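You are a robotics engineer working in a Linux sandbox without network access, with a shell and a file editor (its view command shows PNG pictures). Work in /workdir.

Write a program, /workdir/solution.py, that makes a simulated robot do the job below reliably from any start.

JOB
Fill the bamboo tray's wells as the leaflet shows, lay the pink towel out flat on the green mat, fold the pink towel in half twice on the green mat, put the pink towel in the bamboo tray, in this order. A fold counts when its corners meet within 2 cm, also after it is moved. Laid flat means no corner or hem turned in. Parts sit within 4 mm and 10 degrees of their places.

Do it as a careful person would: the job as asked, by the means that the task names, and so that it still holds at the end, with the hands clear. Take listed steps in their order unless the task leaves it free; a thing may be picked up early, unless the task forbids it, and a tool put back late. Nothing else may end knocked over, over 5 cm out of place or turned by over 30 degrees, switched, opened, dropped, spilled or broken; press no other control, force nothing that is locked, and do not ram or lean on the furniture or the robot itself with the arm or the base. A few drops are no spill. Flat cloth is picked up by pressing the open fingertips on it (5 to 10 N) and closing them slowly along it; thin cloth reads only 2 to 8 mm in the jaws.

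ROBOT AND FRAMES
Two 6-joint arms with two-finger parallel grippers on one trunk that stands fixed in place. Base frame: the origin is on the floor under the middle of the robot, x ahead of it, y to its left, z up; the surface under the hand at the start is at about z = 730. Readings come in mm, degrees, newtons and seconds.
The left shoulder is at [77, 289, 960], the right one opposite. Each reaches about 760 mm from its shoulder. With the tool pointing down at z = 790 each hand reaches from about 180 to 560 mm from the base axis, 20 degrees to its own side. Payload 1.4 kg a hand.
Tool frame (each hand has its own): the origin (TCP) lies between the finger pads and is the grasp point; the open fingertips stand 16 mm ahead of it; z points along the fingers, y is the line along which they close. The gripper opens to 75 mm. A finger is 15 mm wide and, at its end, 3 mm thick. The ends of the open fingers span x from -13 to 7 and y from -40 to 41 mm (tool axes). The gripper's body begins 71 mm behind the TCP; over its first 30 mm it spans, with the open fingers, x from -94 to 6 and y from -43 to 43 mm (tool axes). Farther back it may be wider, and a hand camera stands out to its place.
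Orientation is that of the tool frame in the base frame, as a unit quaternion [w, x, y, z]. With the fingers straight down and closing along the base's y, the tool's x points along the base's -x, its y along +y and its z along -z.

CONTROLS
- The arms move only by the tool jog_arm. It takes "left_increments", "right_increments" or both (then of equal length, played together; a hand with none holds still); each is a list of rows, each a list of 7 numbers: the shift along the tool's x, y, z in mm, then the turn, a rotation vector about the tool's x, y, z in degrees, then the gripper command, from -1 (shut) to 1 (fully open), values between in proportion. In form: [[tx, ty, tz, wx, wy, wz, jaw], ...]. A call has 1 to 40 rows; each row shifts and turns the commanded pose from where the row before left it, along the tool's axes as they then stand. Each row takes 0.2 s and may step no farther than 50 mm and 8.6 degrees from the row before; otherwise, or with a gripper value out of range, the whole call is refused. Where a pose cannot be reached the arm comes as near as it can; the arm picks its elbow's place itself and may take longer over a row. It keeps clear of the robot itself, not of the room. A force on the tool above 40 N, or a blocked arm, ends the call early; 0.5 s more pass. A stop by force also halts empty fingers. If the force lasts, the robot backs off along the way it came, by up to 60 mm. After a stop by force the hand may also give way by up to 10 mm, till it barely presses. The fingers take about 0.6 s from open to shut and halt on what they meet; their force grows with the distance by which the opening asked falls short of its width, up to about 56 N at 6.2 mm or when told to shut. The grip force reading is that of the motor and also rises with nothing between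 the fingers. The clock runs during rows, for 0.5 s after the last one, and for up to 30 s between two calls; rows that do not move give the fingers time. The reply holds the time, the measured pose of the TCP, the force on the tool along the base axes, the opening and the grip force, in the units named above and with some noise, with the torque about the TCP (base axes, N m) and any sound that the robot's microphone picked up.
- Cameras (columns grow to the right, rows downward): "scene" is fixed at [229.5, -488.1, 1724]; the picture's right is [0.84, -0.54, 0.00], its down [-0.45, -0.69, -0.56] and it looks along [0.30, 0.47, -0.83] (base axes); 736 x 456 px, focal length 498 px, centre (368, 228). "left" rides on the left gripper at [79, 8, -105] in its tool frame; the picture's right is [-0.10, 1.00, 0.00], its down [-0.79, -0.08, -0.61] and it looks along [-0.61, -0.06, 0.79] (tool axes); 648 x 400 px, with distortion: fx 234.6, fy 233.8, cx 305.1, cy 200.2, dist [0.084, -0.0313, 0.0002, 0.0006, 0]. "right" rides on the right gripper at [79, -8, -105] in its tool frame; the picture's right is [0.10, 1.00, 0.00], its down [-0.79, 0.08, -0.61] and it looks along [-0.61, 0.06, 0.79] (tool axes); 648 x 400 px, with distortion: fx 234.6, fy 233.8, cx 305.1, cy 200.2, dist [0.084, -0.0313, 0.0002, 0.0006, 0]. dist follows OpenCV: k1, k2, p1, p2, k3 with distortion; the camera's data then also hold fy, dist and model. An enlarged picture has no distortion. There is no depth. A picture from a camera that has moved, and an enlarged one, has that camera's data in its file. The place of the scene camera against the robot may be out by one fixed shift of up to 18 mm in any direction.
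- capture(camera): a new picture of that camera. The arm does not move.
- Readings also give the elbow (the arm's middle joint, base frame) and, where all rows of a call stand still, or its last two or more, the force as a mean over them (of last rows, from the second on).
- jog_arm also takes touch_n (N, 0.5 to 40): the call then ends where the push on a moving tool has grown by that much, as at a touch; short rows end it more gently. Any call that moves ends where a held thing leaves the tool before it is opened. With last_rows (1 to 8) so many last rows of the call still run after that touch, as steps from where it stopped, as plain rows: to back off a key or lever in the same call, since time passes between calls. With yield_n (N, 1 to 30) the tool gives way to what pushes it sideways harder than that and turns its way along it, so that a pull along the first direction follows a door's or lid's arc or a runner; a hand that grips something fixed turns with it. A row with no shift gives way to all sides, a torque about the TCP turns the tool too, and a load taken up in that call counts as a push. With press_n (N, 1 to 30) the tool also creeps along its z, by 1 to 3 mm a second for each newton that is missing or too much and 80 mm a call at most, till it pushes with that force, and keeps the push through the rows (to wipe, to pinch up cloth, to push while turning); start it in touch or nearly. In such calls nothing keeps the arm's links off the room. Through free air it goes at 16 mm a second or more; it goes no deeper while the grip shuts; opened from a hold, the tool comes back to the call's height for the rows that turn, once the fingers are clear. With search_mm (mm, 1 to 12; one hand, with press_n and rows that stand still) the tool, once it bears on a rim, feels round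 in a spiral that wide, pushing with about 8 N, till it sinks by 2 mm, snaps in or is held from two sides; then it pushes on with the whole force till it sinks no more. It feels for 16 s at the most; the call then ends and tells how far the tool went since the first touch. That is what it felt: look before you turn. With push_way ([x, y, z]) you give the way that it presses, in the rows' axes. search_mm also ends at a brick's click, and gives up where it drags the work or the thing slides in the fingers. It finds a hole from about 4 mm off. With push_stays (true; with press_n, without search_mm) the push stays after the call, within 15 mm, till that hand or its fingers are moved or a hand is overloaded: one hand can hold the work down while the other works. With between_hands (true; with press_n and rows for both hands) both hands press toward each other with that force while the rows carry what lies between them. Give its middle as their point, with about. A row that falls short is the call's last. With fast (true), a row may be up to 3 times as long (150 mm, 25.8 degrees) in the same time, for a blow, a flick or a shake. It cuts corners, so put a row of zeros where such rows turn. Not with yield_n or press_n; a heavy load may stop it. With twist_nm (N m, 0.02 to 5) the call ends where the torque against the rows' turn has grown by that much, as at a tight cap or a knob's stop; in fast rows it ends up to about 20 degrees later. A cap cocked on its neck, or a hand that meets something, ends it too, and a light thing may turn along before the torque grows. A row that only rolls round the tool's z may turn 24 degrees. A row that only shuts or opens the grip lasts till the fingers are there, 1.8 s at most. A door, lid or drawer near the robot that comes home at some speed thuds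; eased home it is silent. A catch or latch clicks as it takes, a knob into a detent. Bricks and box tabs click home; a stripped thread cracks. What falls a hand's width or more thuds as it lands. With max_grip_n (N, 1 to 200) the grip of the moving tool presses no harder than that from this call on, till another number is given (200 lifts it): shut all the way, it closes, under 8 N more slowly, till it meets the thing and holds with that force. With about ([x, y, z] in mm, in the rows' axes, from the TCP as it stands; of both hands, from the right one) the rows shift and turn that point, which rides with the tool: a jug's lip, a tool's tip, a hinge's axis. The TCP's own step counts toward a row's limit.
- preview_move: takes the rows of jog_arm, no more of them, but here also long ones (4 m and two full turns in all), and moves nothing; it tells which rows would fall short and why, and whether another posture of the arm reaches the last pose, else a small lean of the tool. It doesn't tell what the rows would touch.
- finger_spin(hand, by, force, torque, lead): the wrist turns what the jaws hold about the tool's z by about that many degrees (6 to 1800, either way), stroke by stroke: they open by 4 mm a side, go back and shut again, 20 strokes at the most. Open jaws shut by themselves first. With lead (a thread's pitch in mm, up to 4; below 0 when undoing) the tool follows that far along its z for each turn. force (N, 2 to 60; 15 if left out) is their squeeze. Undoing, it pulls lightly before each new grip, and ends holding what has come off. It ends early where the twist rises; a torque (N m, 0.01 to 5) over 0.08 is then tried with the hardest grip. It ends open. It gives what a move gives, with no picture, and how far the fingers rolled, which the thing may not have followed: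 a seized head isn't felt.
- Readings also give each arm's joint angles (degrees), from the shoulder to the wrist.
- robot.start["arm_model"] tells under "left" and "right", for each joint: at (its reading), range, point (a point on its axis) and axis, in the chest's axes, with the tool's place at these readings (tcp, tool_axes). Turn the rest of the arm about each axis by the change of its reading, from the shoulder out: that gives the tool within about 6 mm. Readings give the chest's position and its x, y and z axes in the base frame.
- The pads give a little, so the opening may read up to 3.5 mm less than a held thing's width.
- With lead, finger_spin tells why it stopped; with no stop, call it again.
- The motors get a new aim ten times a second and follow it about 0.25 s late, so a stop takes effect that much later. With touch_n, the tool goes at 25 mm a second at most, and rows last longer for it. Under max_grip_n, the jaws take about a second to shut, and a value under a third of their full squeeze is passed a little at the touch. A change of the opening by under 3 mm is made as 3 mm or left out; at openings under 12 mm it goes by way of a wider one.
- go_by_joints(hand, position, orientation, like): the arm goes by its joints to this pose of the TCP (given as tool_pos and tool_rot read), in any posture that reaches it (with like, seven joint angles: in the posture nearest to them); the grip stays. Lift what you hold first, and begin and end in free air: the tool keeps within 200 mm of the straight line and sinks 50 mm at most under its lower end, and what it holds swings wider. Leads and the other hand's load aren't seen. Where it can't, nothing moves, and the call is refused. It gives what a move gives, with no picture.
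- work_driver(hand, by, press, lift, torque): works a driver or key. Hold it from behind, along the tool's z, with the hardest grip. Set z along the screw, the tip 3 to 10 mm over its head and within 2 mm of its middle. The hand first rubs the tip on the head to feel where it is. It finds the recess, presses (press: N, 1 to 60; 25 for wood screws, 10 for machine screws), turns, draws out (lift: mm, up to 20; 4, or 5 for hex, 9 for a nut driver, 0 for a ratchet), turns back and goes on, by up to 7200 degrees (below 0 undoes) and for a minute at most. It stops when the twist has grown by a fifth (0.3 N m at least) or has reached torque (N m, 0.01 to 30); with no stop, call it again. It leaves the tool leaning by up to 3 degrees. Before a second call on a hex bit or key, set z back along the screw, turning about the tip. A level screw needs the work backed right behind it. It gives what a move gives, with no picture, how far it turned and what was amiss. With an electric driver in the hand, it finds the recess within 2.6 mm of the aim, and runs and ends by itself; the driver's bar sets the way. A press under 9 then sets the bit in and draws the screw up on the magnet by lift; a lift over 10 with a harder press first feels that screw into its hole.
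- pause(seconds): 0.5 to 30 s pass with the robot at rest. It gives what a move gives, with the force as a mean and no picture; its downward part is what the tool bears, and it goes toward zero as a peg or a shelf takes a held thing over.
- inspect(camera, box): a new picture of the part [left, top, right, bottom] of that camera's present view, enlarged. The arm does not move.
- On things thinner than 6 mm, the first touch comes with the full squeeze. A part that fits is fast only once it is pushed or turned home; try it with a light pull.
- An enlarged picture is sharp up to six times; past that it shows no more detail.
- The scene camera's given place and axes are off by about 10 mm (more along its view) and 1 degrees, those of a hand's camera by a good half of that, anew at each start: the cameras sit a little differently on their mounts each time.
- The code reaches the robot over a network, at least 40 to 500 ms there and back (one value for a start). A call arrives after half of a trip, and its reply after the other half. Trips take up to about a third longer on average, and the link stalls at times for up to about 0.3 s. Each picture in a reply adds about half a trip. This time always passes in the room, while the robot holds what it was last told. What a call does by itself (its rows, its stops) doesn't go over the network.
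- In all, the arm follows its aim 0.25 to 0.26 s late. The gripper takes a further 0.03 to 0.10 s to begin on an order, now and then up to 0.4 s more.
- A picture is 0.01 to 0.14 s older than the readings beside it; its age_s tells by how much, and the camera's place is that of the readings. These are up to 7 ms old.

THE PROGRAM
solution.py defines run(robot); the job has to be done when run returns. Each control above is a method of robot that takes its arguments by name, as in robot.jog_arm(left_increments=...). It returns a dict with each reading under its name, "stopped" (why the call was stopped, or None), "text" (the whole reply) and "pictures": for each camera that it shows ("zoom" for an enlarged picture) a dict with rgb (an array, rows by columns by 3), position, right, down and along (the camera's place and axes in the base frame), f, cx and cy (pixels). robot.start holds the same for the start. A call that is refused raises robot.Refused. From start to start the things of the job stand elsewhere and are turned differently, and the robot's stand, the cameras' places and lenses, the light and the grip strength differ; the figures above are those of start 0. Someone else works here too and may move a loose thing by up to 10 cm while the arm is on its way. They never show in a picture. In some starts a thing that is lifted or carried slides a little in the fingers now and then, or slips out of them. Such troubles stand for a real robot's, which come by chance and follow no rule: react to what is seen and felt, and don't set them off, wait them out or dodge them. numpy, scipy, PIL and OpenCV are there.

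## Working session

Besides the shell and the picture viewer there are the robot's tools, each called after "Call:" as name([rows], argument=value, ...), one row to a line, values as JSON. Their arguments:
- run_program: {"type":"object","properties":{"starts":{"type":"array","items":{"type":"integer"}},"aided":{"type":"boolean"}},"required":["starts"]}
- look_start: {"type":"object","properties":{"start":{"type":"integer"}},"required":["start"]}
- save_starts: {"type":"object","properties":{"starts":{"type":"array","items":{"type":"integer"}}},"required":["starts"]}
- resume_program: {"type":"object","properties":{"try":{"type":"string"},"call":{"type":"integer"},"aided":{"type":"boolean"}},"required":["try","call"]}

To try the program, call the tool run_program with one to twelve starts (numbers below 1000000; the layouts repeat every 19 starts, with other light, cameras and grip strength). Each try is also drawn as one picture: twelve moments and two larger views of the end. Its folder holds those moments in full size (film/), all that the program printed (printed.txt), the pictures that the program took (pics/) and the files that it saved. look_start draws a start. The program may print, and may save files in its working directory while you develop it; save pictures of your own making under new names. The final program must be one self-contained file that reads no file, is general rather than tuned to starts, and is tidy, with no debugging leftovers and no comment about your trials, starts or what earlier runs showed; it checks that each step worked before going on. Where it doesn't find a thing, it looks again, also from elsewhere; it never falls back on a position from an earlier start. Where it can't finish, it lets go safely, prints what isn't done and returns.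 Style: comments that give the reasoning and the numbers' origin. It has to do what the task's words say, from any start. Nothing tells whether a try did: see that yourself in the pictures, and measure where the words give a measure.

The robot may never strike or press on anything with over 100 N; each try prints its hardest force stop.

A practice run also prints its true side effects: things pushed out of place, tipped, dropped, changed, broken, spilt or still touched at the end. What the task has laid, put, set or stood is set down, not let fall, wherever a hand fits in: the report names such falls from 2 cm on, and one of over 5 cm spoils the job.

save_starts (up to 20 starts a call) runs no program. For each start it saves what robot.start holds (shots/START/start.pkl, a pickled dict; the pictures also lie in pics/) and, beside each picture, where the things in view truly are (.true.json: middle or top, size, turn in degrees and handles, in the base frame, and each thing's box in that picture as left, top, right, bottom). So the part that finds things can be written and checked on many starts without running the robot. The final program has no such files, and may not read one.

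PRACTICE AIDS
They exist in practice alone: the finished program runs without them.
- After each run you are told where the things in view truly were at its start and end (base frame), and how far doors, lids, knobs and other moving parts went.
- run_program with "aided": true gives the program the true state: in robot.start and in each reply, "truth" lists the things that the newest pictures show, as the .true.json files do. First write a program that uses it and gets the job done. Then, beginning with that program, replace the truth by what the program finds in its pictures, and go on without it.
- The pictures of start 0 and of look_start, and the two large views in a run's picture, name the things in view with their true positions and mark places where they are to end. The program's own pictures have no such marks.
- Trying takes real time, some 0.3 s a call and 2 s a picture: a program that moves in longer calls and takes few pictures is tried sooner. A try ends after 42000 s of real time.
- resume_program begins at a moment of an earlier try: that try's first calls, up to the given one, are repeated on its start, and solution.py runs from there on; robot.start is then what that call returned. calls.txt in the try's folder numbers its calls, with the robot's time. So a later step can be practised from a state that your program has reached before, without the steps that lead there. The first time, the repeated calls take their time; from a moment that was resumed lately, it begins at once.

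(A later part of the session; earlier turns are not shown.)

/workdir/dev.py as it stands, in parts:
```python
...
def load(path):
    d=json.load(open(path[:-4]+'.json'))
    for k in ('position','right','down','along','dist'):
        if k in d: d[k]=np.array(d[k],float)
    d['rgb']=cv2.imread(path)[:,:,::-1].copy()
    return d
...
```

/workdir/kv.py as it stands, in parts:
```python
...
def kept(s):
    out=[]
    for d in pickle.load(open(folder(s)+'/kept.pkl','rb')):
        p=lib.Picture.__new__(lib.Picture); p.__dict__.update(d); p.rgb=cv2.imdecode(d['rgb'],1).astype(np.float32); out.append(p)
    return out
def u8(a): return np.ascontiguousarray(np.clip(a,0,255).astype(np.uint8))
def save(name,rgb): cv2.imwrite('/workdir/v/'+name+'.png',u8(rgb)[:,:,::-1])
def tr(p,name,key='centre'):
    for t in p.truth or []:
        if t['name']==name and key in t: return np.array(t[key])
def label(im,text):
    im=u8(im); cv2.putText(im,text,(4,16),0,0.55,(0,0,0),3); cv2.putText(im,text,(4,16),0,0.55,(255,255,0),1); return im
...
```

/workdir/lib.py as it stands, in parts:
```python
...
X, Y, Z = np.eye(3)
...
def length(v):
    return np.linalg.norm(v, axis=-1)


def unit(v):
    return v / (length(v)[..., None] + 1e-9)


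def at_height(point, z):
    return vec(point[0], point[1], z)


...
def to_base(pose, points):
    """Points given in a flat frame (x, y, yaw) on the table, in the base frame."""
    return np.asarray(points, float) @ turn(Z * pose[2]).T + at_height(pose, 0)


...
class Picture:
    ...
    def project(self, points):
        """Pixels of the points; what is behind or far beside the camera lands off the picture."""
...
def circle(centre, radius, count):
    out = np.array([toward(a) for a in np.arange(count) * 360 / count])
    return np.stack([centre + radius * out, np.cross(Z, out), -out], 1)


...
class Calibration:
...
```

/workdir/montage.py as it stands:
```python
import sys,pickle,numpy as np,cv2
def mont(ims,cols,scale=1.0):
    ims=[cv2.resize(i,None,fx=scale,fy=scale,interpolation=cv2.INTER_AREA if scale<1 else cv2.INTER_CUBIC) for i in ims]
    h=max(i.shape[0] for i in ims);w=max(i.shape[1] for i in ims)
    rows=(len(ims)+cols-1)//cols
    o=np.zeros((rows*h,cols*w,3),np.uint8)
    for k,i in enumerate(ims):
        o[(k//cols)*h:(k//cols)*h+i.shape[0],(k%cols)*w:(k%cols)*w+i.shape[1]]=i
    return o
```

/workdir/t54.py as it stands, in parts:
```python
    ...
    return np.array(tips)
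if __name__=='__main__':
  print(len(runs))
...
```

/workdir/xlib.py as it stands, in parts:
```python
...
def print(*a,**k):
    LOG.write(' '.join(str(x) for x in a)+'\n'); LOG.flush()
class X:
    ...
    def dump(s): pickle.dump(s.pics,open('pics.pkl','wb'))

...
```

```bash
cd /workdir && cat > t71.py <<'EOF'
import kv,cv2,numpy as np,sys,glob
from lib import *
from montage import mont
ims=[]
for r in ['104_start59','104_start67','104_start71','102_start38','095_start20','095_start24']:
    try: K=kv.kept(r)
    except Exception as e: print(r,e); continue
    for p in [p for p in K if p.tag=='end'][:1]:
        mat=p.state[Calibration.MAT]; C=to_base(mat,kv.tr(p,'pink towel','own_corners')-at_height(kv.tr(p,'green mat','top'),0))
        v=kv.u8(p.rgb)
        for c in C:
            q=p.project(c[None])[0] if hasattr(p,'project') else None
            if q is not None and np.isfinite(q).all(): cv2.circle(v,(int(q[0]),int(q[1])),4,(255,255,0),1)
        ims.append(kv.label(v,r))
kv.save('a',mont(ims,2))
EOF
python t71.py; sed -n 1,144p p1_base.py | grep -n "def \|class " ; grep -n "def \|^class " p2_see.py p3_move.py p4_parts.py
```

```text
102_start38 list index out of range
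095_start24 list index out of range
20:class Trouble(Exception):
24:def vec(*numbers):
28:def length(v):
32:def unit(v):
36:def at_height(point, z):
40:def bearing(v):
44:def toward(angle):
48:def wrap(angle, period=360.0):
52:def ramp(x, zero, one):
57:def turn(rotation_vector):
61:def turn_vector(rotation):
67:def from_quaternion(q):
72:def attitude(heading, pitch=0.0, roll=0.0):
78:def leaning(rotation, way, angle):
83:def to_base(pose, points):
88:def from_base(pose, points):
107:def forward(hand, q):
118:def inverse(hand, place, axes):
136:def joint_room(q):
141:def behind_beam(points, eye):
p2_see.py:13:class Picture:
p2_see.py:16:    def __init__(self, data, hand=None):
p2_see.py:26:    def project(self, points):
p2_see.py:36:    def rays(self, pixels):
p2_see.py:45:    def on_level(self, pixels, z):
p2_see.py:50:    def holds(self, pixels, margin=2):
p2_see.py:53:    def sample(self, pixels):
p2_see.py:58:    def colours(self, points):
p2_see.py:61:    def hand_mask(self, opening):
p2_see.py:71:def chroma(rgb):
p2_see.py:79:def is_mat(rgb):
p2_see.py:84:def is_wood(rgb):
p2_see.py:89:def is_pale(rgb):
p2_see.py:94:def is_pink(rgb):
p2_see.py:100:def gain(brighter, darker):
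p2_see.py:104:def mat_border(inside, outside):
p2_see.py:108:def is_woody(rgb):
p2_see.py:114:def tray_border(inside, outside):
p2_see.py:118:def well_border(inside, outside):
p2_see.py:123:def find_borders(picture, pixels, normals, reach, border):
p2_see.py:139:def outline_normals(picture, outline):
p2_see.py:148:class Plan:
p2_see.py:151:    def __init__(self, low, high, cell):
p2_see.py:156:    def points(self, z):
p2_see.py:159:    def view(self, picture, z):
p2_see.py:162:    def share(self, pictures, z, tests):
p2_see.py:169:    def best_placement(self, layers, radius, yaws):
p2_see.py:186:def in_box(u, v, half_u, half_v):
p2_see.py:205:def straight(start, end, inward, spacing):
p2_see.py:212:def circle(centre, radius, count):
p2_see.py:217:def mat_outline():
p2_see.py:224:def tray_outline(eye):
p2_see.py:237:def wells_outline(numbers):
p2_see.py:245:def placed(outline, pose):
p2_see.py:254:def largest_part(mask):
p2_see.py:259:def find_mat(pictures, yaws):
p2_see.py:266:    def within(u, v):
p2_see.py:269:    def around(u, v):
p2_see.py:272:    def edge(u, v):
p2_see.py:278:def find_tray(pictures):
p2_see.py:284:    def within(u, v):
p2_see.py:287:    def around(u, v):
p2_see.py:296:def find_leaflet(pictures):
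p2_see.py:309:def find_fingertips(pictures):
p2_see.py:337:class Calibration:
p2_see.py:346:    def __init__(self, start):
p2_see.py:359:    def mat(self):
p2_see.py:363:    def tray(self):
p2_see.py:366:    def offsets(self, hand, state=None):
p2_see.py:370:    def camera_in_tool(self, hand, state=None):
p2_see.py:375:    def take(self, data, hand):
p2_see.py:384:    def pose(self, picture, state=None):
p2_see.py:391:    def forget(self, part, spread, value=None):
p2_see.py:398:    def loosen_tray(self, distance=0.7):
p2_see.py:402:    def _slopes(self, picture, state, measure):
p2_see.py:417:    def fit_fingertips(self, picture, tips):
p2_see.py:419:        def misfit(_):
p2_see.py:434:    def _edges(self, picture, state, widest):
p2_see.py:442:        def rows(s):
p2_see.py:464:    def observe(self, *pictures):
p3_move.py:21:def eased(count):
p3_move.py:29:class Rig:
p3_move.py:32:    def __init__(self, robot):
p3_move.py:44:    def _read(self, reply):
p3_move.py:52:    def pose(self, hand):
p3_move.py:55:    def joints_for(self, hand, place, axes):
p3_move.py:58:    def room(self, hand, place, axes):
p3_move.py:86:    def _rows(self, hand, joint_rows, openings):
p3_move.py:104:    def play(self, joint_rows, openings=None, rest=0, **options):
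p3_move.py:127:    def move(self, paths, speed=150.0, openings=None, rest=0, **options):
p3_move.py:150:    def _arc(self, hand, goal, count, bulge):
p3_move.py:163:    def travel(self, goals, openings=None, rest=1):
p3_move.py:189:    def settle(self, goals, within=1.0, tries=4):
p3_move.py:198:    def shift(self, offsets, speed=100.0, **options):
p3_move.py:203:    def grip(self, openings, **options):
p3_move.py:209:    def snap(self, hand, box=None):
p3_move.py:217:    def look(self, hand):
p3_move.py:226:    def close_up(self, picture, points, margin):
p3_move.py:249:def mirrored(hand, place, heading, pitch, roll):
p3_move.py:254:def rest_pose(hand):
p3_move.py:259:def fit_best(calibration, part, spread, guesses, pictures, outline):
p3_move.py:273:def adopt(calibration, fit, pictures):
p3_move.py:279:def fit_mat(rig, pictures):
p3_move.py:293:def fit_tray(rig, pictures):
p3_move.py:307:def refit_tray(rig, pictures):
p3_move.py:318:def survey(rig):
p3_move.py:346:def other(hand):
p3_move.py:350:def near_other(hand, point):
p3_move.py:355:def look_over(rig, points, earlier=(), backs=(30, 110, 190, 270), heights=(380, 310)):
p4_parts.py:7:def is_milky(rgb):
p4_parts.py:13:def is_red(rgb):
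p4_parts.py:18:def is_blue(rgb):
p4_parts.py:23:def is_yellow(rgb):
p4_parts.py:28:def is_mauve(rgb):
p4_parts.py:34:def is_purple(rgb):
p4_parts.py:52:def ground_at(tray, point):
p4_parts.py:60:def spot_part(calibration, pictures, part, around, radius, missed=()):
p4_parts.py:68:    def mean_in(shape, layer):
p4_parts.py:100:def fit_top(picture, part, guess, reach, yaws=(0,)):
p4_parts.py:115:        def steps(rim, way):
p4_parts.py:140:def part_edges(part):
p4_parts.py:153:def edge_contrast(picture, part, points, tangents):
p4_parts.py:169:def well_of(calibration, number):
p4_parts.py:173:def shows_tray(picture):
p4_parts.py:177:def view_tray(rig, earlier=()):
p4_parts.py:191:def find_parts(rig, seated, views):
p4_parts.py:219:def part_pose(part, foot, axes):
p4_parts.py:223:def finger_points(pose, opening):
p4_parts.py:228:def finger_gap(pose, opening, cylinders):
p4_parts.py:235:def plan_grasp(rig, number, feet, yaw):
p4_parts.py:261:def way_to_well(tray, start, number, others):
p4_parts.py:285:def sight_part(rig, hand, part, foot):
p4_parts.py:304:def press_down(rig, hand, force, openings, **options):
p4_parts.py:313:class Held:
p4_parts.py:316:    def __init__(self, rig, hand, part, foot):
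p4_parts.py:326:    def snap(self):
p4_parts.py:331:    def follow(self, picture, edges, way, limits, trust=1.0, least=0.0):
p4_parts.py:347:    def check(self):
p4_parts.py:357:    def foot(self):
p4_parts.py:361:    def pose(self, foot, heading):
p4_parts.py:365:    def is_there(self):
p4_parts.py:370:def take_part(rig, number, feet):
p4_parts.py:404:def lower_part(rig, held, number, heading, along):
p4_parts.py:407:    def above(height):
p4_parts.py:420:def sink_part(rig, held, number, heading):
p4_parts.py:427:    def depth():
p4_parts.py:454:def leave_part(rig, hand, part):
p4_parts.py:463:def seat_part(rig, number, feet):
p4_parts.py:495:def fill_wells(rig):
```

View /workdir/v/a.png

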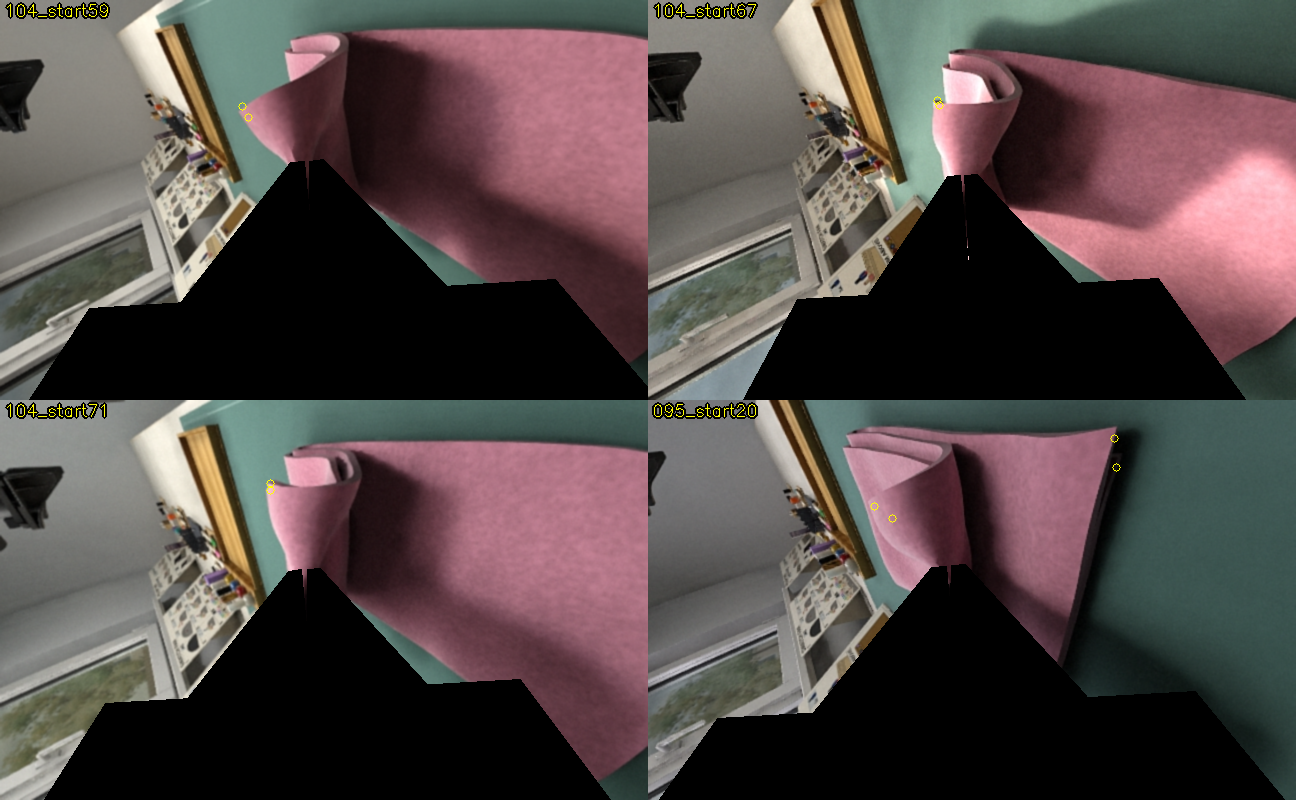

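```bash
cd /workdir && python qs.py 094 095 101 102 | sed -E 's/ [0-9]+ [TOIH]\b//g; s/ [0-9]+\*?( |$)/ /g' | cut -c1-330; cat t59.py | head -30
```

```text
4_0 112 |F 4,-17 6,-6 |U 4,-17 -6,-14 -20,-10 m25 |B 3,-17 -49,-19 -13,-15 m53 |T -15,13 -15,-4 -43,-17 m46
4_10 60 105 |F 3,-11 4,-4 |U 4,-10 -10,-6 -20,-2 m25 |B 2,-10 -19,-7 -37,-7 m39 |T -15,0 -20,-4 -33,-8 m34
4_11 113 |F 5,-9 8,-6 |U 4,-8 -7,-6 -16,-3 m21 |B 3,-7 -43,-10 -18,-6 m47 |T 11,-2 -28,-16 -11,-7 m41
4_14 115 |F 10,-3 13,-14 |U 9,-3 2,9 -6,18 m26 |B 8,-4 -1,7 -11,15 m27 |T 13,2 4,9 -6,12 m22
4_7 114 |F 4,-13 7,-10 |U 3,-12 -12,7 4,2 m24 T
4_8 115 |F -8,14 8,-13 |U 9,-12 -12,-11 -17,5 m31 |B 9,-13 -23,3 -14,-12 m36 |T 13,-5 -8,-9 -30,-2 m43
5_19 k0 110 |F -1,-11 2,-5 |U -1,-10 3,-3 -11,1 m15 |B -3,-10 1,-5 -16,-3 m17 |T 11,-5 13,-1 -1,1 m14
5_20 k0 65 |F -3,11 0,-8 |U 0,-7 0,-2 -10,6 m16 |B 0,-7 0,-2 -14,4 m17 |T -14,0 2,3 -8,10 m16
5_21 k5 114 |F 0,-9 4,-6 |U 0,-9 -186,-27 -33,0 m188 T
5_22 k5
5_23 k5 116 |F 4,-11 10,-2 |U 4,-10 -1,-7 -7,-4 m13 |B 3,-11 -4,-10 -11,-7 m15 |T 11,-6 7,-6 3,-1 m13
5_26 k0 115 |F -8,17 6,-7 |U 6,-8 -9,14 -1,1 m27 |B 5,-8 -15,9 -2,0 m26 |T 7,-3 2,8 -11,18 m28
5_27 k0 114 |F 3,-7 7,-6 |U 2,-7 -11,6 1,2 m18 |B 2,-8 -15,2 1,1 m21 |T -15,1 2,8 -11,11 m18
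5_30 k5 113 |F 3,-11 8,-7 58 59 48
5_31 k0 114 |F -2,-8 5,-6 |U -2,-8 -13,3 3,2 m16 |B -4,-7 -17,-1 0,0 m17 |T 9,-2 13,2 0,5 m13
5_32 k5 115 |F -8,13 4,-6 |U 4,-6 -3,-5 -10,6 m18 |B 3,-8 -5,-6 -17,2 m22 |T 12,-9 6,-7 -4,-5 m16
5_33 k0 115 |F -2,-11 4,-8 |U -1,-10 2,-4 -13,0 m15 |B -3,-10 0,-6 -17,-3 m17 |T 1,-6 1,-7 -16,-4 m17
5_36 k0 114 |F 0,-16 2,-12 |U 0,-14 -6,-11 -14,1 m21 |B 0,-15 -6,-12 -21,-5 m23 |T -5,-17 -1,-7 -11,0 m18
1_38 Y 105 114 |F -2,9 0,-9 |U 0,-9 9,-14 -1,-6 m17 g12.7 ||undo4.0 62 105 113 |F 2,-10 -1,-14 |U -2,-13 10,-20 3,-10 m22 g10.8 |B -2,-13 9,-20 -3,-14 m22 |T 7,-7 19,-16 8,-6 m25 g5.3
1_39 Y 53 |F 2,-6 -4,-10 |U 26,-3 -3,-9 8,-2 m30 g17.1 ||undo15.2 ||undo11.2 ||undo12.0 ||undo12.8 ||undo13.6 ||undo12.4 ||undo12.0 ||undo9.6 ||undo12.4 ||undo11.2 ||undo11.6 ||undo10.4 ||undo10.0
1_40 Y 113 114 |F -4,9 1,-11 |U 1,-10 22,-10 9,-2 m24 g13.3 ||undo3.8 114 |F 9,-8 2,-11 |U 2,-11 -12,-9 3,-11 m16 g15.3 |B 2,-11 -21,-15 2,-13 m26 |T 8,-8 3,-18 -11,-21 m23 g2.3
1_41 Y 115 |F 2,-7 7,-5 |U 2,-7 18,-4 4,-4 m18 g13.5 ||undo8.0 56 66 73 85 |F 3,-13 -3,-22 |U 9,-26 -5,-21 -10,-20 m28 |B 7,-28 -4,-21 -12,-23 m29 |T -9,-25 8,-29 -7,-23 m30 g3.3
1_42 Y
1_43 Y 106 115 |F -1,-13 2,-11 |U -1,-13 9,-13 -9,-7 m19 g0.2 ||undo9.3 ||undo17.9 ||undo17.9 ||undo17.9 ||undo15.0 ||undo15.6 ||undo16.1 ||undo17.7 ||undo17.1 ||undo14.6 ||undo14.4 ||undo14.8 ||undo17.5 ||undo13.3 ||undo14.1 ||undo16.1 ||undo13.7 ||undo14.6 ||undo14.4 ||undo13.7
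1_44 X 113 113 |F 1,-23 -2,-13 |U -1,-22 10,-13 -4,-6 m22 g15.2 ||undo7.2 37 
1_45 X
1_46 Y 115 |F 1,-5 5,-5 |U 1,-4 -88,8 -63,-7 m90 g-2.8 ||undo10.1 115 |F 4,-10 1,-13 |U 1,-12 21,-9 7,-1 m23 g14.6 |B 1,-12 19,-11 3,-4 m22 |T 25,-4 8,-5 10,0 m25 g-3.5
1_47 X 111 105 |F -1,-17 0,-7 |U -1,-16 5,-14 -14,-9 m20 g20.5 ||undo9.1
1_48 Y 108 102 98 99 76
1_49 Y 113 |F -6,7 2,-8 |U 1,-8 -3,-7 -16,-6 m17 g15.6 ||undo7.3 73 78 |F 3,-7 -1,-8 |U -2,-7 10,-7 1,-2 m12 g9.7 |B -1,-7 10,-6 0,-2 m12 |T 6,-4 15,-7 5,-9 m17 g3.7
2_42
2_45(44,54),42]A O(44,54),42]B I(34,44,54),35]B |F -4,-15 1,-10 |U -5,-15 19,0 -4,3 m28 g22.7 ||undo3.5(34,44,54),35]A |F 3,-7 -3,-10 |U -3,-9 6,3 -7,4 m15 g13.4 ||undo3.0(34,44,54),35]A 114(34,44,54),35]A |F 1,-10 0,-21 |U 2,21 2,12 -15,15 m21 |B 4,22 1,9 -17,12 m23 |T -6,22 -1,14 -16,15 m23 g13.8
2_47(34,44,54),35]B 52(44,54),42]B O(34,44,54),35]A O(34,44,54),35]B |F -1,15 0,-8 |U 0,-7 5,-12 -8,-3 m16 g14.9 ||undo6.1(34,44,54),35]B(34,44,54),35]A(34,44,54),35]A(34,44,54),35]B(34,44,54),35]A(34,44,54),35]A(34,44,54),35]A(34,44,54),35]B |F 0,-14 -6,-14 |U -7,-12 -6,-10 -25,-2 m25 |B -6,-12 -7,-11 -30,-4 m30 |T 4,-11 -3,-10
2_48(34,44,54),35]A(34,44,54),35]A(44,54),42]B 114* I(44,54),42]B(34,44,54),35]B(34,44,54),35]A |F 0,-9 4,-9 |U 0,-9 -3,-3 -11,4 m17 g15.9 ||undo2.3(34,44,54),35]A(34,44,54),35]B |F 5,-9 -4,-8 |U -4,-7 24,6 3,13 m31 |B -4,-7 23,5 1,9 m29 |T -11,-12 14,-2 -2,10 m27 g3.5
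2_50(34,44,54),35]A I(34,44,54),35]B O(34,44,54),35]B |F 0,-6 4,-8 |U -1,-7 0,-7 -12,-2 m13 g0.1 ||undo3.4(34,44,54),35]A |F -1,-13 1,-7 |U 0,-7 26,3 4,11 m28 g22.2 ||undo4.2(34,44,54),35]B(34,44,54),35]B(34,44,54),35]A |F -2,-18 0,-7 |U 1,-6 -1,1 -14,17 m27 |B 0,-7 -3,-1 -20,10 m26 |T 2,-4 -1,1 -15,15 m25 g5.2
2_51(44,54),42]A 106(34,44,54),35]A
2_52 56 56(44,54),42]A(34,44,54),35]A O(34,44,54),35]B I(44,54),42]B
2_53(34,44,54),35]A I(34,44,54),35]B(34,44,54),35]A I(44,54),42]A |F 3,-12 5,-10 |U 2,-12 7,-7 -10,-3 m17 g16.5 ||undo3.6(34,44,54),35]A |F 4,-6 -2,-9 |U 22,13 -2,-8 3,18 m32 g19.5 ||undo2.3(34,44,54),35]A 115* |F -3,-14 3,-9 |U -5,-14 22,-7 -3,-3 m27 |B 20,-7 -4,-14 -7,-7 m27 |T -24,6 -26,-5 -18,2 m26 g14.7
2_54(34,44,54),35]A I(34,44,54),35]B I(34,44,54),35]A(34,44,54),35]B(34,44,54),35]A |F -1,-5 -3,-8 |U -2,-6 6,-3 -11,0 m17 g16.2 ||undo3.8(34,44,54),35]A(34,44,54),35]A(34,44,54),35]B |F -2,-12 3,-8 |U -3,-12 -10,-6 -19,0 m20 g18.4 ||undo3.8(34,44,54),35]A(34,44,54),35]B(34,44,54),35]A
2_55(34,44,54),35]B I(44,54),42]A O(34,44,54),35]A |F -1,-8 2,-6 |U -1,-7 0,-6 -17,-4 m17 g16.7 ||undo10.3 ||undo11.3 ||undo7.3(34,44,54),35]B(34,44,54),35]B(34,44,54),35]B(34,44,54),35]A(34,44,54),35]A |F -3,-9 0,-14 |U -3,-8 25,-4 3,-8 m28 ||undo7.2(34,44,54),35]B(44,54),42]A 112(34,44,54),35]B |F 3,-8 -2,-10 |U -1,-10 7,-3 -1
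2_56(44,54),42]A(34,44,54),35]A(34,44,54),35]B I(34,44,54),35]A(34,44,54),35]A(34,44,54),35]A(34,44,54),35]A(44,54),42]B(44,54),42]B I(34,44,54),35]B
2_58 58(34,44,54),35]B 63(44,54),42]B(34,44,54),35]B(34,44,54),35]B(44,54),42]A(34,44,54),35]A 
"""flip: where the left end is before / shut / END / unrolled, against the outcome"""
import pickle,glob,sys,numpy as np,re
from lib import *
def corners(k):
    for t in k['truth']:
        if t['name']=='pink towel' and 'own_corners' in t: return np.array(t['own_corners'],float)
def matc(k):
    for t in k['truth']:
        if t['name']=='green mat' and 'top' in t: return np.array(t['top'],float)
rows=[]
for r in sys.argv[1:]:
  for f in sorted(glob.glob(f'runs/{r}_*/kept.pkl')):
    K=pickle.load(open(f,'rb')); log=open(f.replace('kept.pkl','log.txt')).read().split('\n')
    for i,k in enumerate(K):
        if k['tag']=='end':
            u=next((x for x in K[i:] if x['tag']=='unrolled'),None)
            s=next(x for x in K[i::-1] if x['tag']=='shut'); b=next(x for x in K[i::-1] if x['tag']=='cloth')
            if u is None: continue
            mat=k['state'][Calibration.MAT]; cal=lambda k:to_base(mat,corners(k)-at_height(matc(k),0))
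            B,S,C,U=cal(b),cal(s),cal(k),cal(u); o=np.argsort(C[:,2]); L1,L2=o[:2]
            if U[L1,2]>U[L2,2]: L1,L2=L2,L1
            L3,L4=sorted(o[2:],key=lambda j:U[j,2])
            if B[L3,2]<B[L4,2]: L3,L4=L4,L3
            t=k['tip']; t0=s['tip']
            W=next(l for l in log if re.match(r'#\d+ \d+s W ',l) and int(l.split()[0][1:])>=k['n'])
            fin=next(l for l in log[log.index(W)::-1] if '  jog' in l); 
            first=next(l for l in log if l.startswith(f"#{k['n']-1} ") and '  jog' in l)
            py=lambda l:float(re.search(r' l \[([^\]]*)\]',l).group(1).split(',')[1])
            d=py(fin)-py(first); y=lambda A:(A[L1,1]+A[L2,1])/2
            row=[y(S)-y(B),y(C)-y(B),y(U)-y(B),t0[1]-(B[L3,1]+B[L4,1])/2,y(C)-t[1],d,U[L3,1]-t[1]-d,U[L4,1]-t[1]-d,U[L3,1]-y(U),U[L4,1]-y(U)]
```

```bash
cd /workdir && sed -n '/^FLAP_INSET/,/^def unfold\|^# The packet is pinched/p' p6_095.txt; python t64.py 095 102 2>&1 | cut -c1-150
```

```text
FLAP_INSET, FLAP_SIDE, FLAP_OPENING = 30, 60, 54


def fold_across(rig, cloth, strip):
    """The second fold. The left hand pinches a ridge across both layers at the strip's right end
    and turns that end over onto the left one. False if it cannot reach."""
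    def inside(corner, hem, inset):
        return corner + FLAP_SIDE * hem + inset * np.cross(Z, hem)

    def aim(picture, point):
        corner, hem = corner_seen(picture, mat, strip.corners[0, 0] + point - plan.point, -strip.along, hems[0])
        note("AIM", (inside(corner, hem, FLAP_INSET) - point) @ np.stack([strip.along, strip.across]).T, wrap(bearing(hem) - bearing(hems[0])))  # DEV
        return inside(corner, hem, FLAP_INSET), wrap(bearing(hem) - bearing(hems[0]))

    # The strip is a little bowed, so each end is reckoned from its own hem.
    mat, hems = rig.calibration.mat, unit(strip.corners[:, 1] - strip.corners[:, 0])
    plan = plan_pinch(rig, "left", inside(strip.corners[0, 0], hems[0], FLAP_INSET), bearing(hems[0]))
    if plan.cost == math.inf:
        return False
    rig.travel({"right": rest_pose("right")})
    if not pinch(rig, cloth, plan, FLAP_OPENING, 10, 200, aim):
        return True
    start, axes = at_height(tip_of(rig, "left"), MAT_Z), rig.pose("left")[1]

    def way(corner, hem, *stages):
        """Let go, the ridge and the flap beyond it unroll by their length less what has slipped
        under the fingertips. The farther the hand leans over, the less the two layers part in doing
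        so; 55 degrees is all that the gripper's body allows at the table."""
        goal = inside(corner, hem, 11.5 - FLAP_INSET - FLAP_OPENING / 2)
        return [(start + part * (goal - start) + z * Z, leaning(attitude(bearing(heading)), np.cross(heading, Z), lean))
                for part, z, lean in stages for heading in [(1 - part) * -axes[:, 0] + part * hem]]

    # The pinch and the turning drag the strip by about 15 mm, so its left end is measured when the
    # hand is nearly there.
    corner = strip.corners[1, 0] + start - plan.point - 15 * strip.along
    if not (bring(rig, {"left": [(start + 12 * strip.along + 35 * Z, axes)]}, 70)
            and bring(rig, {"left": way(corner, hems[1], (0.2, 88, 16), (0.45, 110, 38), (0.75, 82, 55),
                                        (0.9, 52, 55), (0.99, 36, 55))}, 100, rest=2)):
        return True
    guess = corner  # DEV
    corner, hem = corner_seen(rig.look("left"), mat, corner, strip.along, hems[1])
    dev_end(rig, strip, guess, corner, wrap(bearing(hem) - bearing(hems[1])))  # DEV
    down, = way(corner, hem, (1, 23, 55))
    if bring(rig, {"left": [down]}, 40, rest=1):
        rig.settle({"left": within_reach(rig, "left", *down)}, 2, 2)
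        note("W", rig.width["left"], tip_of(rig, "left") - down[0]); dev_look(rig, "down", strip.along)  # DEV
        let_go(rig, ["left"])
        dev_look(rig, "unrolled", strip.along)  # DEV
        dev_views(rig, "left", corner, np.cross(Z, hem))  # DEV
    return True


# The packet is pinched this far off its middle, toward the side with the four corners; any farther
0 (-4): 25 m28 | 6 (-4): 0 m25 | 6 (-3): 1 m27 | 6 (-4): 0 m20 | 8 (-4): 3 m15 | 8 (-4): 6 m15 | 8 (-2): 0 m17 | 9 (-0): 4 m18 | 10 (-2): 0 m17 | 10 (
```

```bash
cd /workdir && diff <(sed -n '/^FLAP_INSET/,/^def unfold\|^# The packet is pinched/p' p6_095.txt) <(sed -n '/^FLAP_INSET/,/^def unfold\|^# The packet is pinched/p' p6_101.txt) | cut -c1-170 | head -40
cat > fl.py <<'EOF'
"""table of all flips with true layer identities -> flips.pkl"""
import pickle,glob,sys,numpy as np,re
from lib import *
def corners(k):
    for t in k['truth'] or []:
        if t['name']=='pink towel' and 'own_corners' in t: return np.array(t['own_corners'],float)
def matc(k):
    for t in k['truth']:
        if t['name']=='green mat' and 'top' in t: return np.array(t['top'],float)
def cal(k,mat): return to_base(mat,corners(k)-at_height(matc(k),0))
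def rows(runs):
  out=[]
  for r in runs:
    for f in sorted(glob.glob(f'runs/{r}_*/kept.pkl')):
        K=pickle.load(open(f,'rb')); log=open(f.replace('kept.pkl','log.txt')).read().split('\n')
        for i,k in enumerate(K):
            if k['tag']!='unrolled': continue
            si=next(j for j in range(i,-1,-1) if K[j]['tag']=='shut'); s=K[si]
            b=next(x for x in K[si::-1] if x['tag']=='cloth'); e=next(x for x in K[i::-1] if x['tag']=='end')
            mat=k['state'][Calibration.MAT]; B,S,E,U=(cal(x,mat) for x in(b,s,e,k))
            o=np.argsort(B[:,1]); R,L=o[:2],o[2:]
            L1,L2=sorted(L,key=lambda j:B[j,2]+U[j,2]); L4,L3=sorted(R,key=lambda j:B[j,2]-U[j,2])
            # long hems: L1-L4 and L2-L3; choose by majority
            hem={0:1,1:0,2:3,3:2} if length(B[0]-B[1])>300 and length(B[0]-B[3])<300 else {0:3,3:0,1:2,2:1}
            d=dict(run=f.split('/')[1],n=k['n'],B=B,S=S,E=E,U=U,idx=[L1,L2,L3,L4],t0=s['tip'],w0=s['width'],te=e['tip'],we=e['width'])
            d['back']=any(x['tag']=='end' for x in K[max(0,si-14):si] if x['n']>s['n']-45)
            nxt=next((j for j in range(i+1,len(K)) if K[j]['tag']=='unrolled'),len(K))
            fr=next((j for j in range(i,nxt) if K[j]['tag']=='free'),None)
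            if fr is not None:
                sj=next(j for j in range(fr,-1,-1) if K[j]['tag']=='shut'); cj=next(j for j in range(sj,-1,-1) if K[j]['tag']=='cloth')
                d.update(T=cal(K[fr],mat),P=cal(K[cj],mat),PS=cal(K[sj],mat),tp=K[sj]['tip'],wp=K[sj]['width'],outP=K[cj]['outline'])
                tj=next((j for j in range(fr,nxt) if K[j]['tag']=='cloth'),None)
                if tj: d.update(T2=cal(K[tj],mat),outT=K[tj]['outline'])
            uj=next((j for j in range(i,nxt) if K[j]['tag']=='cloth'),None)
            if uj: d.update(outU=K[uj]['outline'],U2=cal(K[uj],mat))
            d['outB']=b['outline']; out.append(d)
  return out
if __name__=='__main__':
    R=rows(sys.argv[1:]); pickle.dump(R,open('flips.pkl','wb')); print(len(R))
EOF
python fl.py 095 101 102 104
cat > t72.py <<'EOF'
import pickle,numpy as np
from lib import *
np.set_printoptions(suppress=True,linewidth=200,precision=0)
R=pickle.load(open('flips.pkl','rb')); T=[]
for d in R:
    B,S,E,U=(d[k][d['idx']] for k in 'BSEU'); al=unit(at_height(B[0]+B[1]-B[2]-B[3],0)); A=np.stack([al,np.cross(al,Z)]).T
    t0=d['t0']; m=lambda X:(X[2]+X[3]-X[0]-X[1])/2@A
    T.append((m(U)[0],f"{d['run'][2:].replace('start','')}{'b' if d['back'] else ' '} in3/4 {(t0-B[2])@A} {(t0-B[3])@A} w{d['w0']:.1f} {d['we']:.1f} drag {((B[0]+B[1]-S[0]-S[1])/2@A)} {((B[0]+B[1]-E[0]-E[1])/2@A)} {((B[0]+B[1]-U[0]-U[1])/2@A)} shutL3 {(S[2]-t0)@A} z{S[2,2]-730:.0f} mid {m(U)} 3-4 {(U[2]-U[3])@A}".replace('. ',' ').replace('.]',']').replace('[ ','[').replace('  ',' ')))
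for _,s in sorted(T): print(s)
EOF
python t72.py
```

```text
1c1
< FLAP_INSET, FLAP_SIDE, FLAP_OPENING = 30, 60, 54
---
> FLAP_INSET, FLAP_SIDE, FLAP_OPENING = 33, 60, 56
27,29c27,29
<         under the fingertips. The farther the hand leans over, the less the two layers part in doing
<         so; 55 degrees is all that the gripper's body allows at the table."""
<         goal = inside(corner, hem, 11.5 - FLAP_INSET - FLAP_OPENING / 2)
---
>         under the fingertips, and 5 mm away from the open side. The farther the hand leans over, the
>         less the two layers part in doing so; 55 degrees is all that the gripper's body allows."""
>         goal = inside(corner, hem, 13 - FLAP_INSET - FLAP_OPENING / 2) - 5 * hem
36,38c36,42
<     if not (bring(rig, {"left": [(start + 12 * strip.along + 35 * Z, axes)]}, 70)
<             and bring(rig, {"left": way(corner, hems[1], (0.2, 88, 16), (0.45, 110, 38), (0.75, 82, 55),
<                                         (0.9, 52, 55), (0.99, 36, 55))}, 100, rest=2)):
---
>     over = way(corner, hems[1], (0.2, 88, 16), (0.45, 110, 38), (0.75, 82, 55), (0.9, 52, 55), (0.99, 36, 55))
>     # Two layers read 6 mm or more in the jaws, and one 4 mm; then the end is put back.
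>     if not (bring(rig, {"left": [(start + 12 * strip.along + 35 * Z, axes)]}, 70) and rig.width["left"] > 5):
>         note("ONE LAYER", rig.width["left"])  # DEV
>         carry(rig, {"left": [(start - 5 * strip.along + 15 * Z, axes)]}, 70)
>         return True
>     if not bring(rig, {"left": over}, 100, rest=2):
46c50
<         note("W", rig.width["left"], tip_of(rig, "left") - down[0]); dev_look(rig, "down", strip.along)  # DEV
---
>         note("W", rig.width["left"], tip_of(rig, "left") - down[0])  # DEV
49c53,89
<         dev_views(rig, "left", corner, np.cross(Z, hem))  # DEV
---
>     return True
> 
> 
> def undo_across(rig, cloth, packet, work):
>     """Undoes a poor second fold. The left hand takes the two upper layers by their hems, lifts them
>     till the strip hangs, and lays it down leftward. False if it cannot reach."""
>     if UNDO == "X":  # DEV
>         return dev_undo_x(rig, cloth, packet, work)  # DEV
>     # Both fingertips bear on the top layer even if it is 2 cm short; 48 mm gather two layers.
62
5_21 in3/4 [29 41] [25 47] w6.4 4.0 drag [15 6] [15 6] [9 4] shutL3 [-15 -42] z7 mid [-109 -12] 3-4 [-152 -32]
1_46 in3/4 [34 48] [29 53] w9.1 8.4 drag [24 3] [23 2] [18 -4] shutL3 [-8 -44] z3 mid [-76  2] 3-4 [-25 14]
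4_65 in3/4 [35 53] [37 48] w8.5 6.1 drag [10 4] [10 4] [2 4] shutL3 [-28 -43] z10 mid [-38  1] 3-4 [59 -11]
4_59 in3/4 [32 50] [37 44] w9.0 6.7 drag [12 7] [12 7] [9 8] shutL3 [-26 -41] z9 mid [-17 -12] 3-4 [10 -5]
2_54 in3/4 [31 55] [34 47] w8.2 6.5 drag [12 6] [12 6] [-4 13] shutL3 [-32 -38] z11 mid [-13  3] 3-4 [9 -5]
4_75 in3/4 [24 51] [32 49] w8.7 6.6 drag [12 3] [12 3] [4 2] shutL3 [-29 -44] z17 mid [-13 -7] 3-4 [6 -3]
4_67 in3/4 [27 49] [36 41] w8.3 6.7 drag [12 4] [12 4] [3 3] shutL3 [-27 -41] z10 mid [-12 -7] 3-4 [6 -4]
2_47 in3/4 [33 52] [33 38] w10.8 10.1 drag [11 7] [10 7] [-3 11] shutL3 [-41 -40] z9 mid [-12 -0] 3-4 [19 -8]
4_59 in3/4 [28 52] [38 41] w8.7 6.7 drag [11 5] [11 5] [0 2] shutL3 [-30 -34] z25 mid [-11 -9] 3-4 [15 -4]
4_73 in3/4 [27 56] [34 47] w8.8 6.6 drag [12 4] [12 4] [6 5] shutL3 [-32 -42] z16 mid [-10 -2] 3-4 [7 -7]
1_49 in3/4 [28 52] [34 45] w7.3 6.5 drag [11 6] [11 6] [-3 6] shutL3 [-31 -45] z7 mid [-10 -2] 3-4 [13 -1]
5_36 in3/4 [33 52] [34 40] w8.6 6.8 drag [12 6] [12 6] [-3 6] shutL3 [-30 -44] z17 mid [-10  2] 3-4 [ 8 -12]
4_67 in3/4 [28 53] [35 42] w9.9 6.2 drag [12 3] [13 3] [4 1] shutL3 [-34 -40] z13 mid [-9 -12] 3-4 [7 -6]
5_32 in3/4 [28 47] [37 34] w7.0 6.2 drag [11 7] [11 7] [-6 2] shutL3 [-30 -31] z13 mid [-8 4] 3-4 [ 7 -11]
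2_50 in3/4 [34 51] [32 33] w10.4 8.1 drag [9 7] [9 7] [-6 8] shutL3 [-22 -45] z14 mid [-8 12] 3-4 [14 -15]
2_55 in3/4 [28 52] [30 46] w8.8 7.0 drag [13 3] [12 3] [-8 3] shutL3 [-30 -47] z13 mid [-8 -1] 3-4 [17 -2]
5_26 in3/4 [36 35] [29 53] w6.6 5.9 drag [10 5] [10 5] [0 8] shutL3 [-27 -29] z6 mid [-8 12] 3-4 [-8 13]
4_71 in3/4 [32 56] [36 51] w9.4 7.2 drag [13 4] [13 4] [1 3] shutL3 [-29 -46] z17 mid [-8 -5] 3-4 [10 -2]
4_64 in3/4 [29 54] [37 47] w8.0 6.0 drag [12 3] [12 3] [4 3] shutL3 [-29 -44] z18 mid [-7 0] 3-4 [8 -5]
2_45 in3/4 [32 53] [32 43] w9.0 7.5 drag [12 7] [12 7] [7 10] shutL3 [-31 -47] z13 mid [-7 3] 3-4 [17 -3]
4_73 in3/4 [27 54] [35 48] w8.4 6.4 drag [14 3] [14 3] [5 1] shutL3 [-26 -45] z13 mid [-7 -7] 3-4 [7 -2]
2_48 in3/4 [33 52] [36 43] w10.3 6.7 drag [11 3] [11 3] [-4 2] shutL3 [-29 -41] z11 mid [-7 5] 3-4 [8 -7]
5_23 in3/4 [25 47] [35 45] w9.9 6.4 drag [13 5] [12 5] [4 6] shutL3 [-29 -38] z27 mid [-6 -0] 3-4 [6 -3]
5_27 in3/4 [26 54] [33 48] w8.7 8.1 drag [14 5] [14 5] [7 11] shutL3 [-27 -50] z8 mid [-6 8] 3-4 [12 -4]
4_70 in3/4 [31 48] [38 44] w7.8 6.2 drag [12 6] [12 6] [4 5] shutL3 [-29 -37] z16 mid [-6 -6] 3-4 [16 2]
1_40 in3/4 [26 51] [35 43] w8.4 6.7 drag [16 4] [16 4] [6 1] shutL3 [-22 -44] z13 mid [-6 -5] 3-4 [16 -1]
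2_50 in3/4 [29 52] [34 44] w10.4 7.0 drag [12 4] [12 4] [7 -0] shutL3 [-28 -41] z10 mid [-5 -1] 3-4 [12 -5]
4_69 in3/4 [29 51] [32 37] w8.1 6.8 drag [18 9] [18 9] [12 8] shutL3 [-30 -40] z16 mid [-5 8] 3-4 [ 7 -10]
5_33 in3/4 [28 54] [32 46] w8.6 7.2 drag [10 5] [10 5] [2 4] shutL3 [-26 -50] z9 mid [-5 2] 3-4 [15 -3]
4_71 in3/4 [33 43] [29 54] w7.7 6.5 drag [13 4] [13 4] [5 4] shutL3 [-23 -42] z3 mid [-5 3] 3-4 [-9 5]
5_20 in3/4 [27 53] [31 42] w8.5 6.8 drag [10 4] [10 4] [-4 5] shutL3 [-34 -43] z7 mid [-5 5] 3-4 [10 -7]
1_47 in3/4 [31 50] [31 43] w8.9 7.8 drag [20 10] [20 10] [4 6] shutL3 [-21 -44] z10 mid [-4 -3] 3-4 [19 -5]
5_31 in3/4 [26 51] [31 45] w9.7 7.9 drag [18 7] [17 7] [12 8] shutL3 [-23 -45] z9 mid [-4 7] 3-4 [16 -1]
5_19 in3/4 [32 51] [34 46] w8.9 8.6 drag [11 7] [11 7] [-4 9] shutL3 [-34 -43] z7 mid [-3 4] 3-4 [14 -4]
4_65 in3/4 [27 61] [43 20] w7.6 6.6 drag [16 6] [16 6] [11 8] shutL3 [-21 -45] z7 mid [-3 14] 3-4 [15 -42]
2_53 in3/4 [27 48] [32 38] w9.5 6.7 drag [16 6] [16 6] [7 3] shutL3 [-22 -43] z11 mid [-2 1] 3-4 [17 -4]
2_54 in3/4 [30 53] [29 48] w8.8 8.5 drag [16 5] [16 5] [7 7] shutL3 [-34 -47] z8 mid [-1 2] 3-4 [17 -3]
2_47 in3/4 [36 46] [38 31] w8.4 7.6 drag [14 9] [14 9] [7 6] shutL3 [-38 -35] z3 mid [-1 -4] 3-4 [13 -9]
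2_55 in3/4 [29 51] [32 43] w8.1 7.0 drag [13 5] [13 5] [6 10] shutL3 [-32 -45] z10 mid [-1 5] 3-4 [17 -5]
1_43 in3/4 [33 49] [35 38] w10.8 7.2 drag [22 11] [20 11] [6 10] shutL3 [-33 -44] z7 mid [0 -4] 3-4 [18 -6]
2_45 in3/4 [26 56] [29 49] w8.2 6.5 drag [13 4] [13 4] [7 12] shutL3 [-33 -46] z10 mid [1 8] 3-4 [13 -2]
4_75 in3/4 [27 53] [32 46] w8.4 7.3 drag [20 5] [20 5] [17 8] shutL3 [-24 -44] z19 mid [2 4] 3-4 [15 -7]
1_41 in3/4 [29 52] [32 39] w9.6 7.6 drag [22 5] [20 6] [14 6] shutL3 [-31 -48] z11 mid [ 2 -13] 3-4 [20 -7]
4_61b in3/4 [36 50] [38 43] w9.9 8.8 drag [16 4] [16 4] [8 3] shutL3 [-38 -37] z24 mid [2 -5] 3-4 [13 -4]
1_44 in3/4 [36 53] [33 40] w11.8 7.6 drag [17 9] [14 10] [-2 21] shutL3 [-41 -42] z8 mid [4 1] 3-4 [14 -7]
4_64b in3/4 [38 49] [40 35] w8.8 8.8 drag [15 4] [15 4] [4 1] shutL3 [-35 -43] z16 mid [4 -0] 3-4 [12 -13]
1_38 in3/4 [34 49] [37 40] w11.6 7.5 drag [18 6] [18 6] [9 6] shutL3 [-38 -43] z4 mid [4 -5] 3-4 [10 -8]
1_49 in3/4 [32 53] [35 46] w9.3 8.5 drag [22 8] [21 8] [13 14] shutL3 [-38 -43] z3 mid [6 -1] 3-4 [9 -5]
1_38 in3/4 [36 52] [38 42] w11.7 7.4 drag [19 10] [19 10] [8 9] shutL3 [-40 -44] z8 mid [7 -9] 3-4 [ 7 -10]
4_77 in3/4 [25 57] [19 31] w7.6 6.2 drag [20 4] [20 4] [12 5] shutL3 [-24 -41] z32 mid [8 15] 3-4 [19 -9]
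1_41 in3/4 [27 53] [34 48] w8.4 8.0 drag [25 9] [25 9] [21 8] shutL3 [-33 -41] z18 mid [10 -1] 3-4 [14 -0]
2_45 in3/4 [29 54] [30 44] w9.5 7.8 drag [25 10] [25 10] [21 12] shutL3 [-25 -46] z11 mid [10 9] 3-4 [23 -4]
2_53 in3/4 [24 53] [27 44] w8.6 7.6 drag [21 8] [21 8] [15 8] shutL3 [-32 -18] z26 mid [12 2] 3-4 [25 -4]
2_53 in3/4 [29 51] [33 44] w8.8 7.6 drag [22 8] [21 8] [20 14] shutL3 [-25 -35] z19 mid [13 20] 3-4 [19 -4]
1_46 in3/4 [31 56] [35 46] w9.8 7.0 drag [22 5] [22 5] [21 9] shutL3 [-21 -53] z6 mid [14 1] 3-4 [14 -8]
1_40 in3/4 [34 46] [38 37] w9.5 7.4 drag [18 8] [17 8] [14 7] shutL3 [-28 -44] z4 mid [15 -0] 3-4 [13 -7]
2_50 in3/4 [27 54] [26 41] w8.7 7.6 drag [27 9] [26 10] [25 12] shutL3 [-32 -28] z25 mid [15 11] 3-4 [22 -7]
2_55 in3/4 [24 61] [24 47] w8.1 7.5 drag [6 1] [4 1] [1 2] shutL3 [-26 -30] z37 mid [15 -2] 3-4 [22 4]
4_77b in3/4 [44 35] [44 29] w9.2 8.7 drag [10 3] [11 3] [4 3] shutL3 [-29 -36] z22 mid [16 2] 3-4 [13 -0]
2_48 in3/4 [26 50] [31 41] w8.5 7.2 drag [26 7] [26 7] [24 10] shutL3 [-20 -44] z11 mid [16 13] 3-4 [21 -7]
1_39 in3/4 [32 57] [34 51] w10.0 7.2 drag [18 4] [18 4] [16 8] shutL3 [-33 -49] z9 mid [19 2] 3-4 [18 -1]
4_61b in3/4 [46 46] [10 46] w9.0 9.0 drag [16 3] [16 3] [5 1] shutL3 [-46 -32] z20 mid [28 -7] 3-4 [19 -2]
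```

```bash
cd /workdir && cat > t73.py <<'EOF'
import pickle,numpy as np
from lib import *
np.set_printoptions(suppress=True,linewidth=200,precision=0)
R=pickle.load(open('flips.pkl','rb')); T=[]
for d in R:
    B=d['B']; o=np.argsort(B[:,1]); right=o[:2]; left=o[2:]
    # long hems join 0-1 & 2-3 or 0-3 & 1-2
    i=d['idx']; U=d['U']; S=d['S']
    al=unit(at_height(B[left].sum(0)-B[right].sum(0),0))
    drag=(B[left].mean(0)-S[left].mean(0))@al
    T.append((tuple(int(x) for x in i),round(float(drag)),d['run'][2:].replace('start',''),round(float((U[right].mean(0)-U[left].mean(0))@al))))
import collections
G=collections.defaultdict(list)
for t in T: G[t[0]].append(f'{t[2]}:{t[1]}/{t[3]}')
for k in sorted(G): print(k,' '.join(G[k]))
EOF
python t73.py; ./last 100 'Q down|Q unrolled|END' 120 2>/dev/null | grep -A3 '095_' | grep -v '^--' | head -40
```

```text
(0, 3, 1, 2) 4_64:15/4
(0, 3, 2, 1) 2_50:9/-8
(1, 2, 0, 3) 4_71:13/-5
(1, 2, 3, 0) 1_38:19/7 1_39:18/19 1_40:16/-6 1_41:22/2 1_46:22/14 1_49:22/6 2_45:13/1 2_47:11/-12 2_48:26/16 2_50:27/15 2_53:22/13 2_54:12/-13 2_55:6/15 4_67:12/-9 4_70:12/-6 4_73:12/-10
(2, 1, 0, 3) 4_61:16/28 4_69:18/-5 4_75:20/2 4_77:20/8
(3, 0, 1, 2) 5_19:11/-3 5_20:10/-5 5_23:13/-6 5_27:14/-6 5_31:18/-4 5_32:11/-8 5_33:10/-5 5_36:12/-10 1_38:18/4 1_40:18/15 1_41:25/10 1_43:22/0 1_44:17/4 1_47:20/-4 1_49:11/-10 2_45:25/10 2_45:12/-7 2_47:14/-1 2_48:11/-7 2_50:12/-5 2_53:16/-2 2_53:21/12 2_54:16/-1 2_55:13/-8 2_55:13/-1 4_59:11/-11 4_59:12/-17 4_61:16/2 4_64:12/-7 4_65:16/-3 4_65:10/-38 4_67:12/-12 4_71:13/-8 4_73:14/-7 4_75:12/-13 4_77:10/16
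(3, 0, 2, 1) 5_21:15/-109 5_26:10/-8 1_46:24/-76
== 095_start19
#318 524s END seen-guess [ 7.6 -0.1] swing 2.5 true-seen [array([-3., 10.]), array([-5., -1.])]
#322 528s Q down (0, 0, 3) (-1, -10, 9) (-77, 5, 28) (-72, 4, 38) max 77
#326 534s Q unrolled (0, 0, 3) (-1, -10, 8) (3, -3, 18) (-11, 1, 23) max 15
== 095_start20
#321 566s END seen-guess [ 7.6 -0.7] swing 2.8 true-seen [array([ 1., 10.]), array([0., 2.])]
#325 571s Q down (0, 0, 3) (-1, -7, 8) (-85, 25, 38) (-78, 13, 48) max 89
#329 582s Q unrolled (0, 0, 3) (0, -7, 8) (0, -2, 20) (-10, 6, 22) max 16
== 095_start21
#271 538s END seen-guess [3.2 9. ] swing 3.8 true-seen [array([-0.,  9.]), array([-0., -0.])]
#273 540s Q down (0, 0, 3) (0, -8, 8) (-183, -27, 16) (-78, 13, 36) max 185
#277 552s Q unrolled (0, 0, 3) (0, -9, 8) (-186, -27, 16) (-33, 0, 45) max 188
== 095_start22
== 095_start23
#270 476s END seen-guess [ 0.5 -1.5] swing 2.5 true-seen [array([-2., 13.]), array([2., 3.])]
#273 479s Q down (0, 0, 3) (3, -11, 7) (-66, -1, 39) (-39, -6, 46) max 70
#277 486s Q unrolled (0, 0, 3) (4, -10, 7) (-1, -7, 14) (-7, -4, 23) max 13
== 095_start26
#270 434s END seen-guess [ 3.9 -6.2] swing 3.2 true-seen [array([-4., 13.]), array([1., 5.])]
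#273 437s Q down (0, 0, 3) (6, -9, 7) (-68, 16, 38) (-55, 2, 42) max 78
#277 442s Q unrolled (0, 0, 3) (6, -8, 8) (-9, 14, 22) (-1, 1, 25) max 27
== 095_start27
#269 426s END seen-guess [ 2.5 -5.3] swing 3.5 true-seen [array([-0., 11.]), array([2., 4.])]
#273 430s Q down (0, 0, 3) (3, -8, 8) (-76, 15, 31) (-70, 8, 33) max 82
#277 441s Q unrolled (0, 0, 3) (2, -7, 8) (-11, 6, 22) (1, 2, 23) max 18
== 095_start30
== 095_start31
#262 459s END seen-guess [-1.5  3.2] swing 2.5 true-seen [array([3., 7.]), array([ 0., -0.])]
#264 461s Q down (0, 0, 3) (-2, -7, 8) (-77, 10, 31) (-55, 1, 37) max 77
#268 468s Q unrolled (0, 0, 3) (-2, -8, 8) (-13, 3, 22) (3, 2, 23) max 16
== 095_start32
#376 771s END seen-guess [5.6 4.4] swing 2.9 true-seen [array([-2.,  8.]), array([1., 1.])]
#379 775s Q down (0, 0, 3) (4, -7, 11) (-77, 17, 36) (-55, 8, 46) max 84
#383 781s Q unrolled (0, 0, 3) (4, -6, 10) (-3, -5, 22) (-10, 6, 24) max 18
== 095_start33
#293 459s END seen-guess [ 2.6 -1.2] swing 6.8 true-seen [array([ 2., 12.]), array([1., 2.])]
#296 462s Q down (0, 0, 3) (-1, -9, 8) (-74, 8, 32) (-67, 2, 34) max 74
#300 467s Q unrolled (0, 0, 3) (-1, -10, 8) (2, -4, 21) (-13, 0, 22) max 15
== 095_start36
#297 487s END seen-guess [ 6.1 -2.6] swing 2.7 true-seen [array([-1., 16.]), array([-2.,  1.])]
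```

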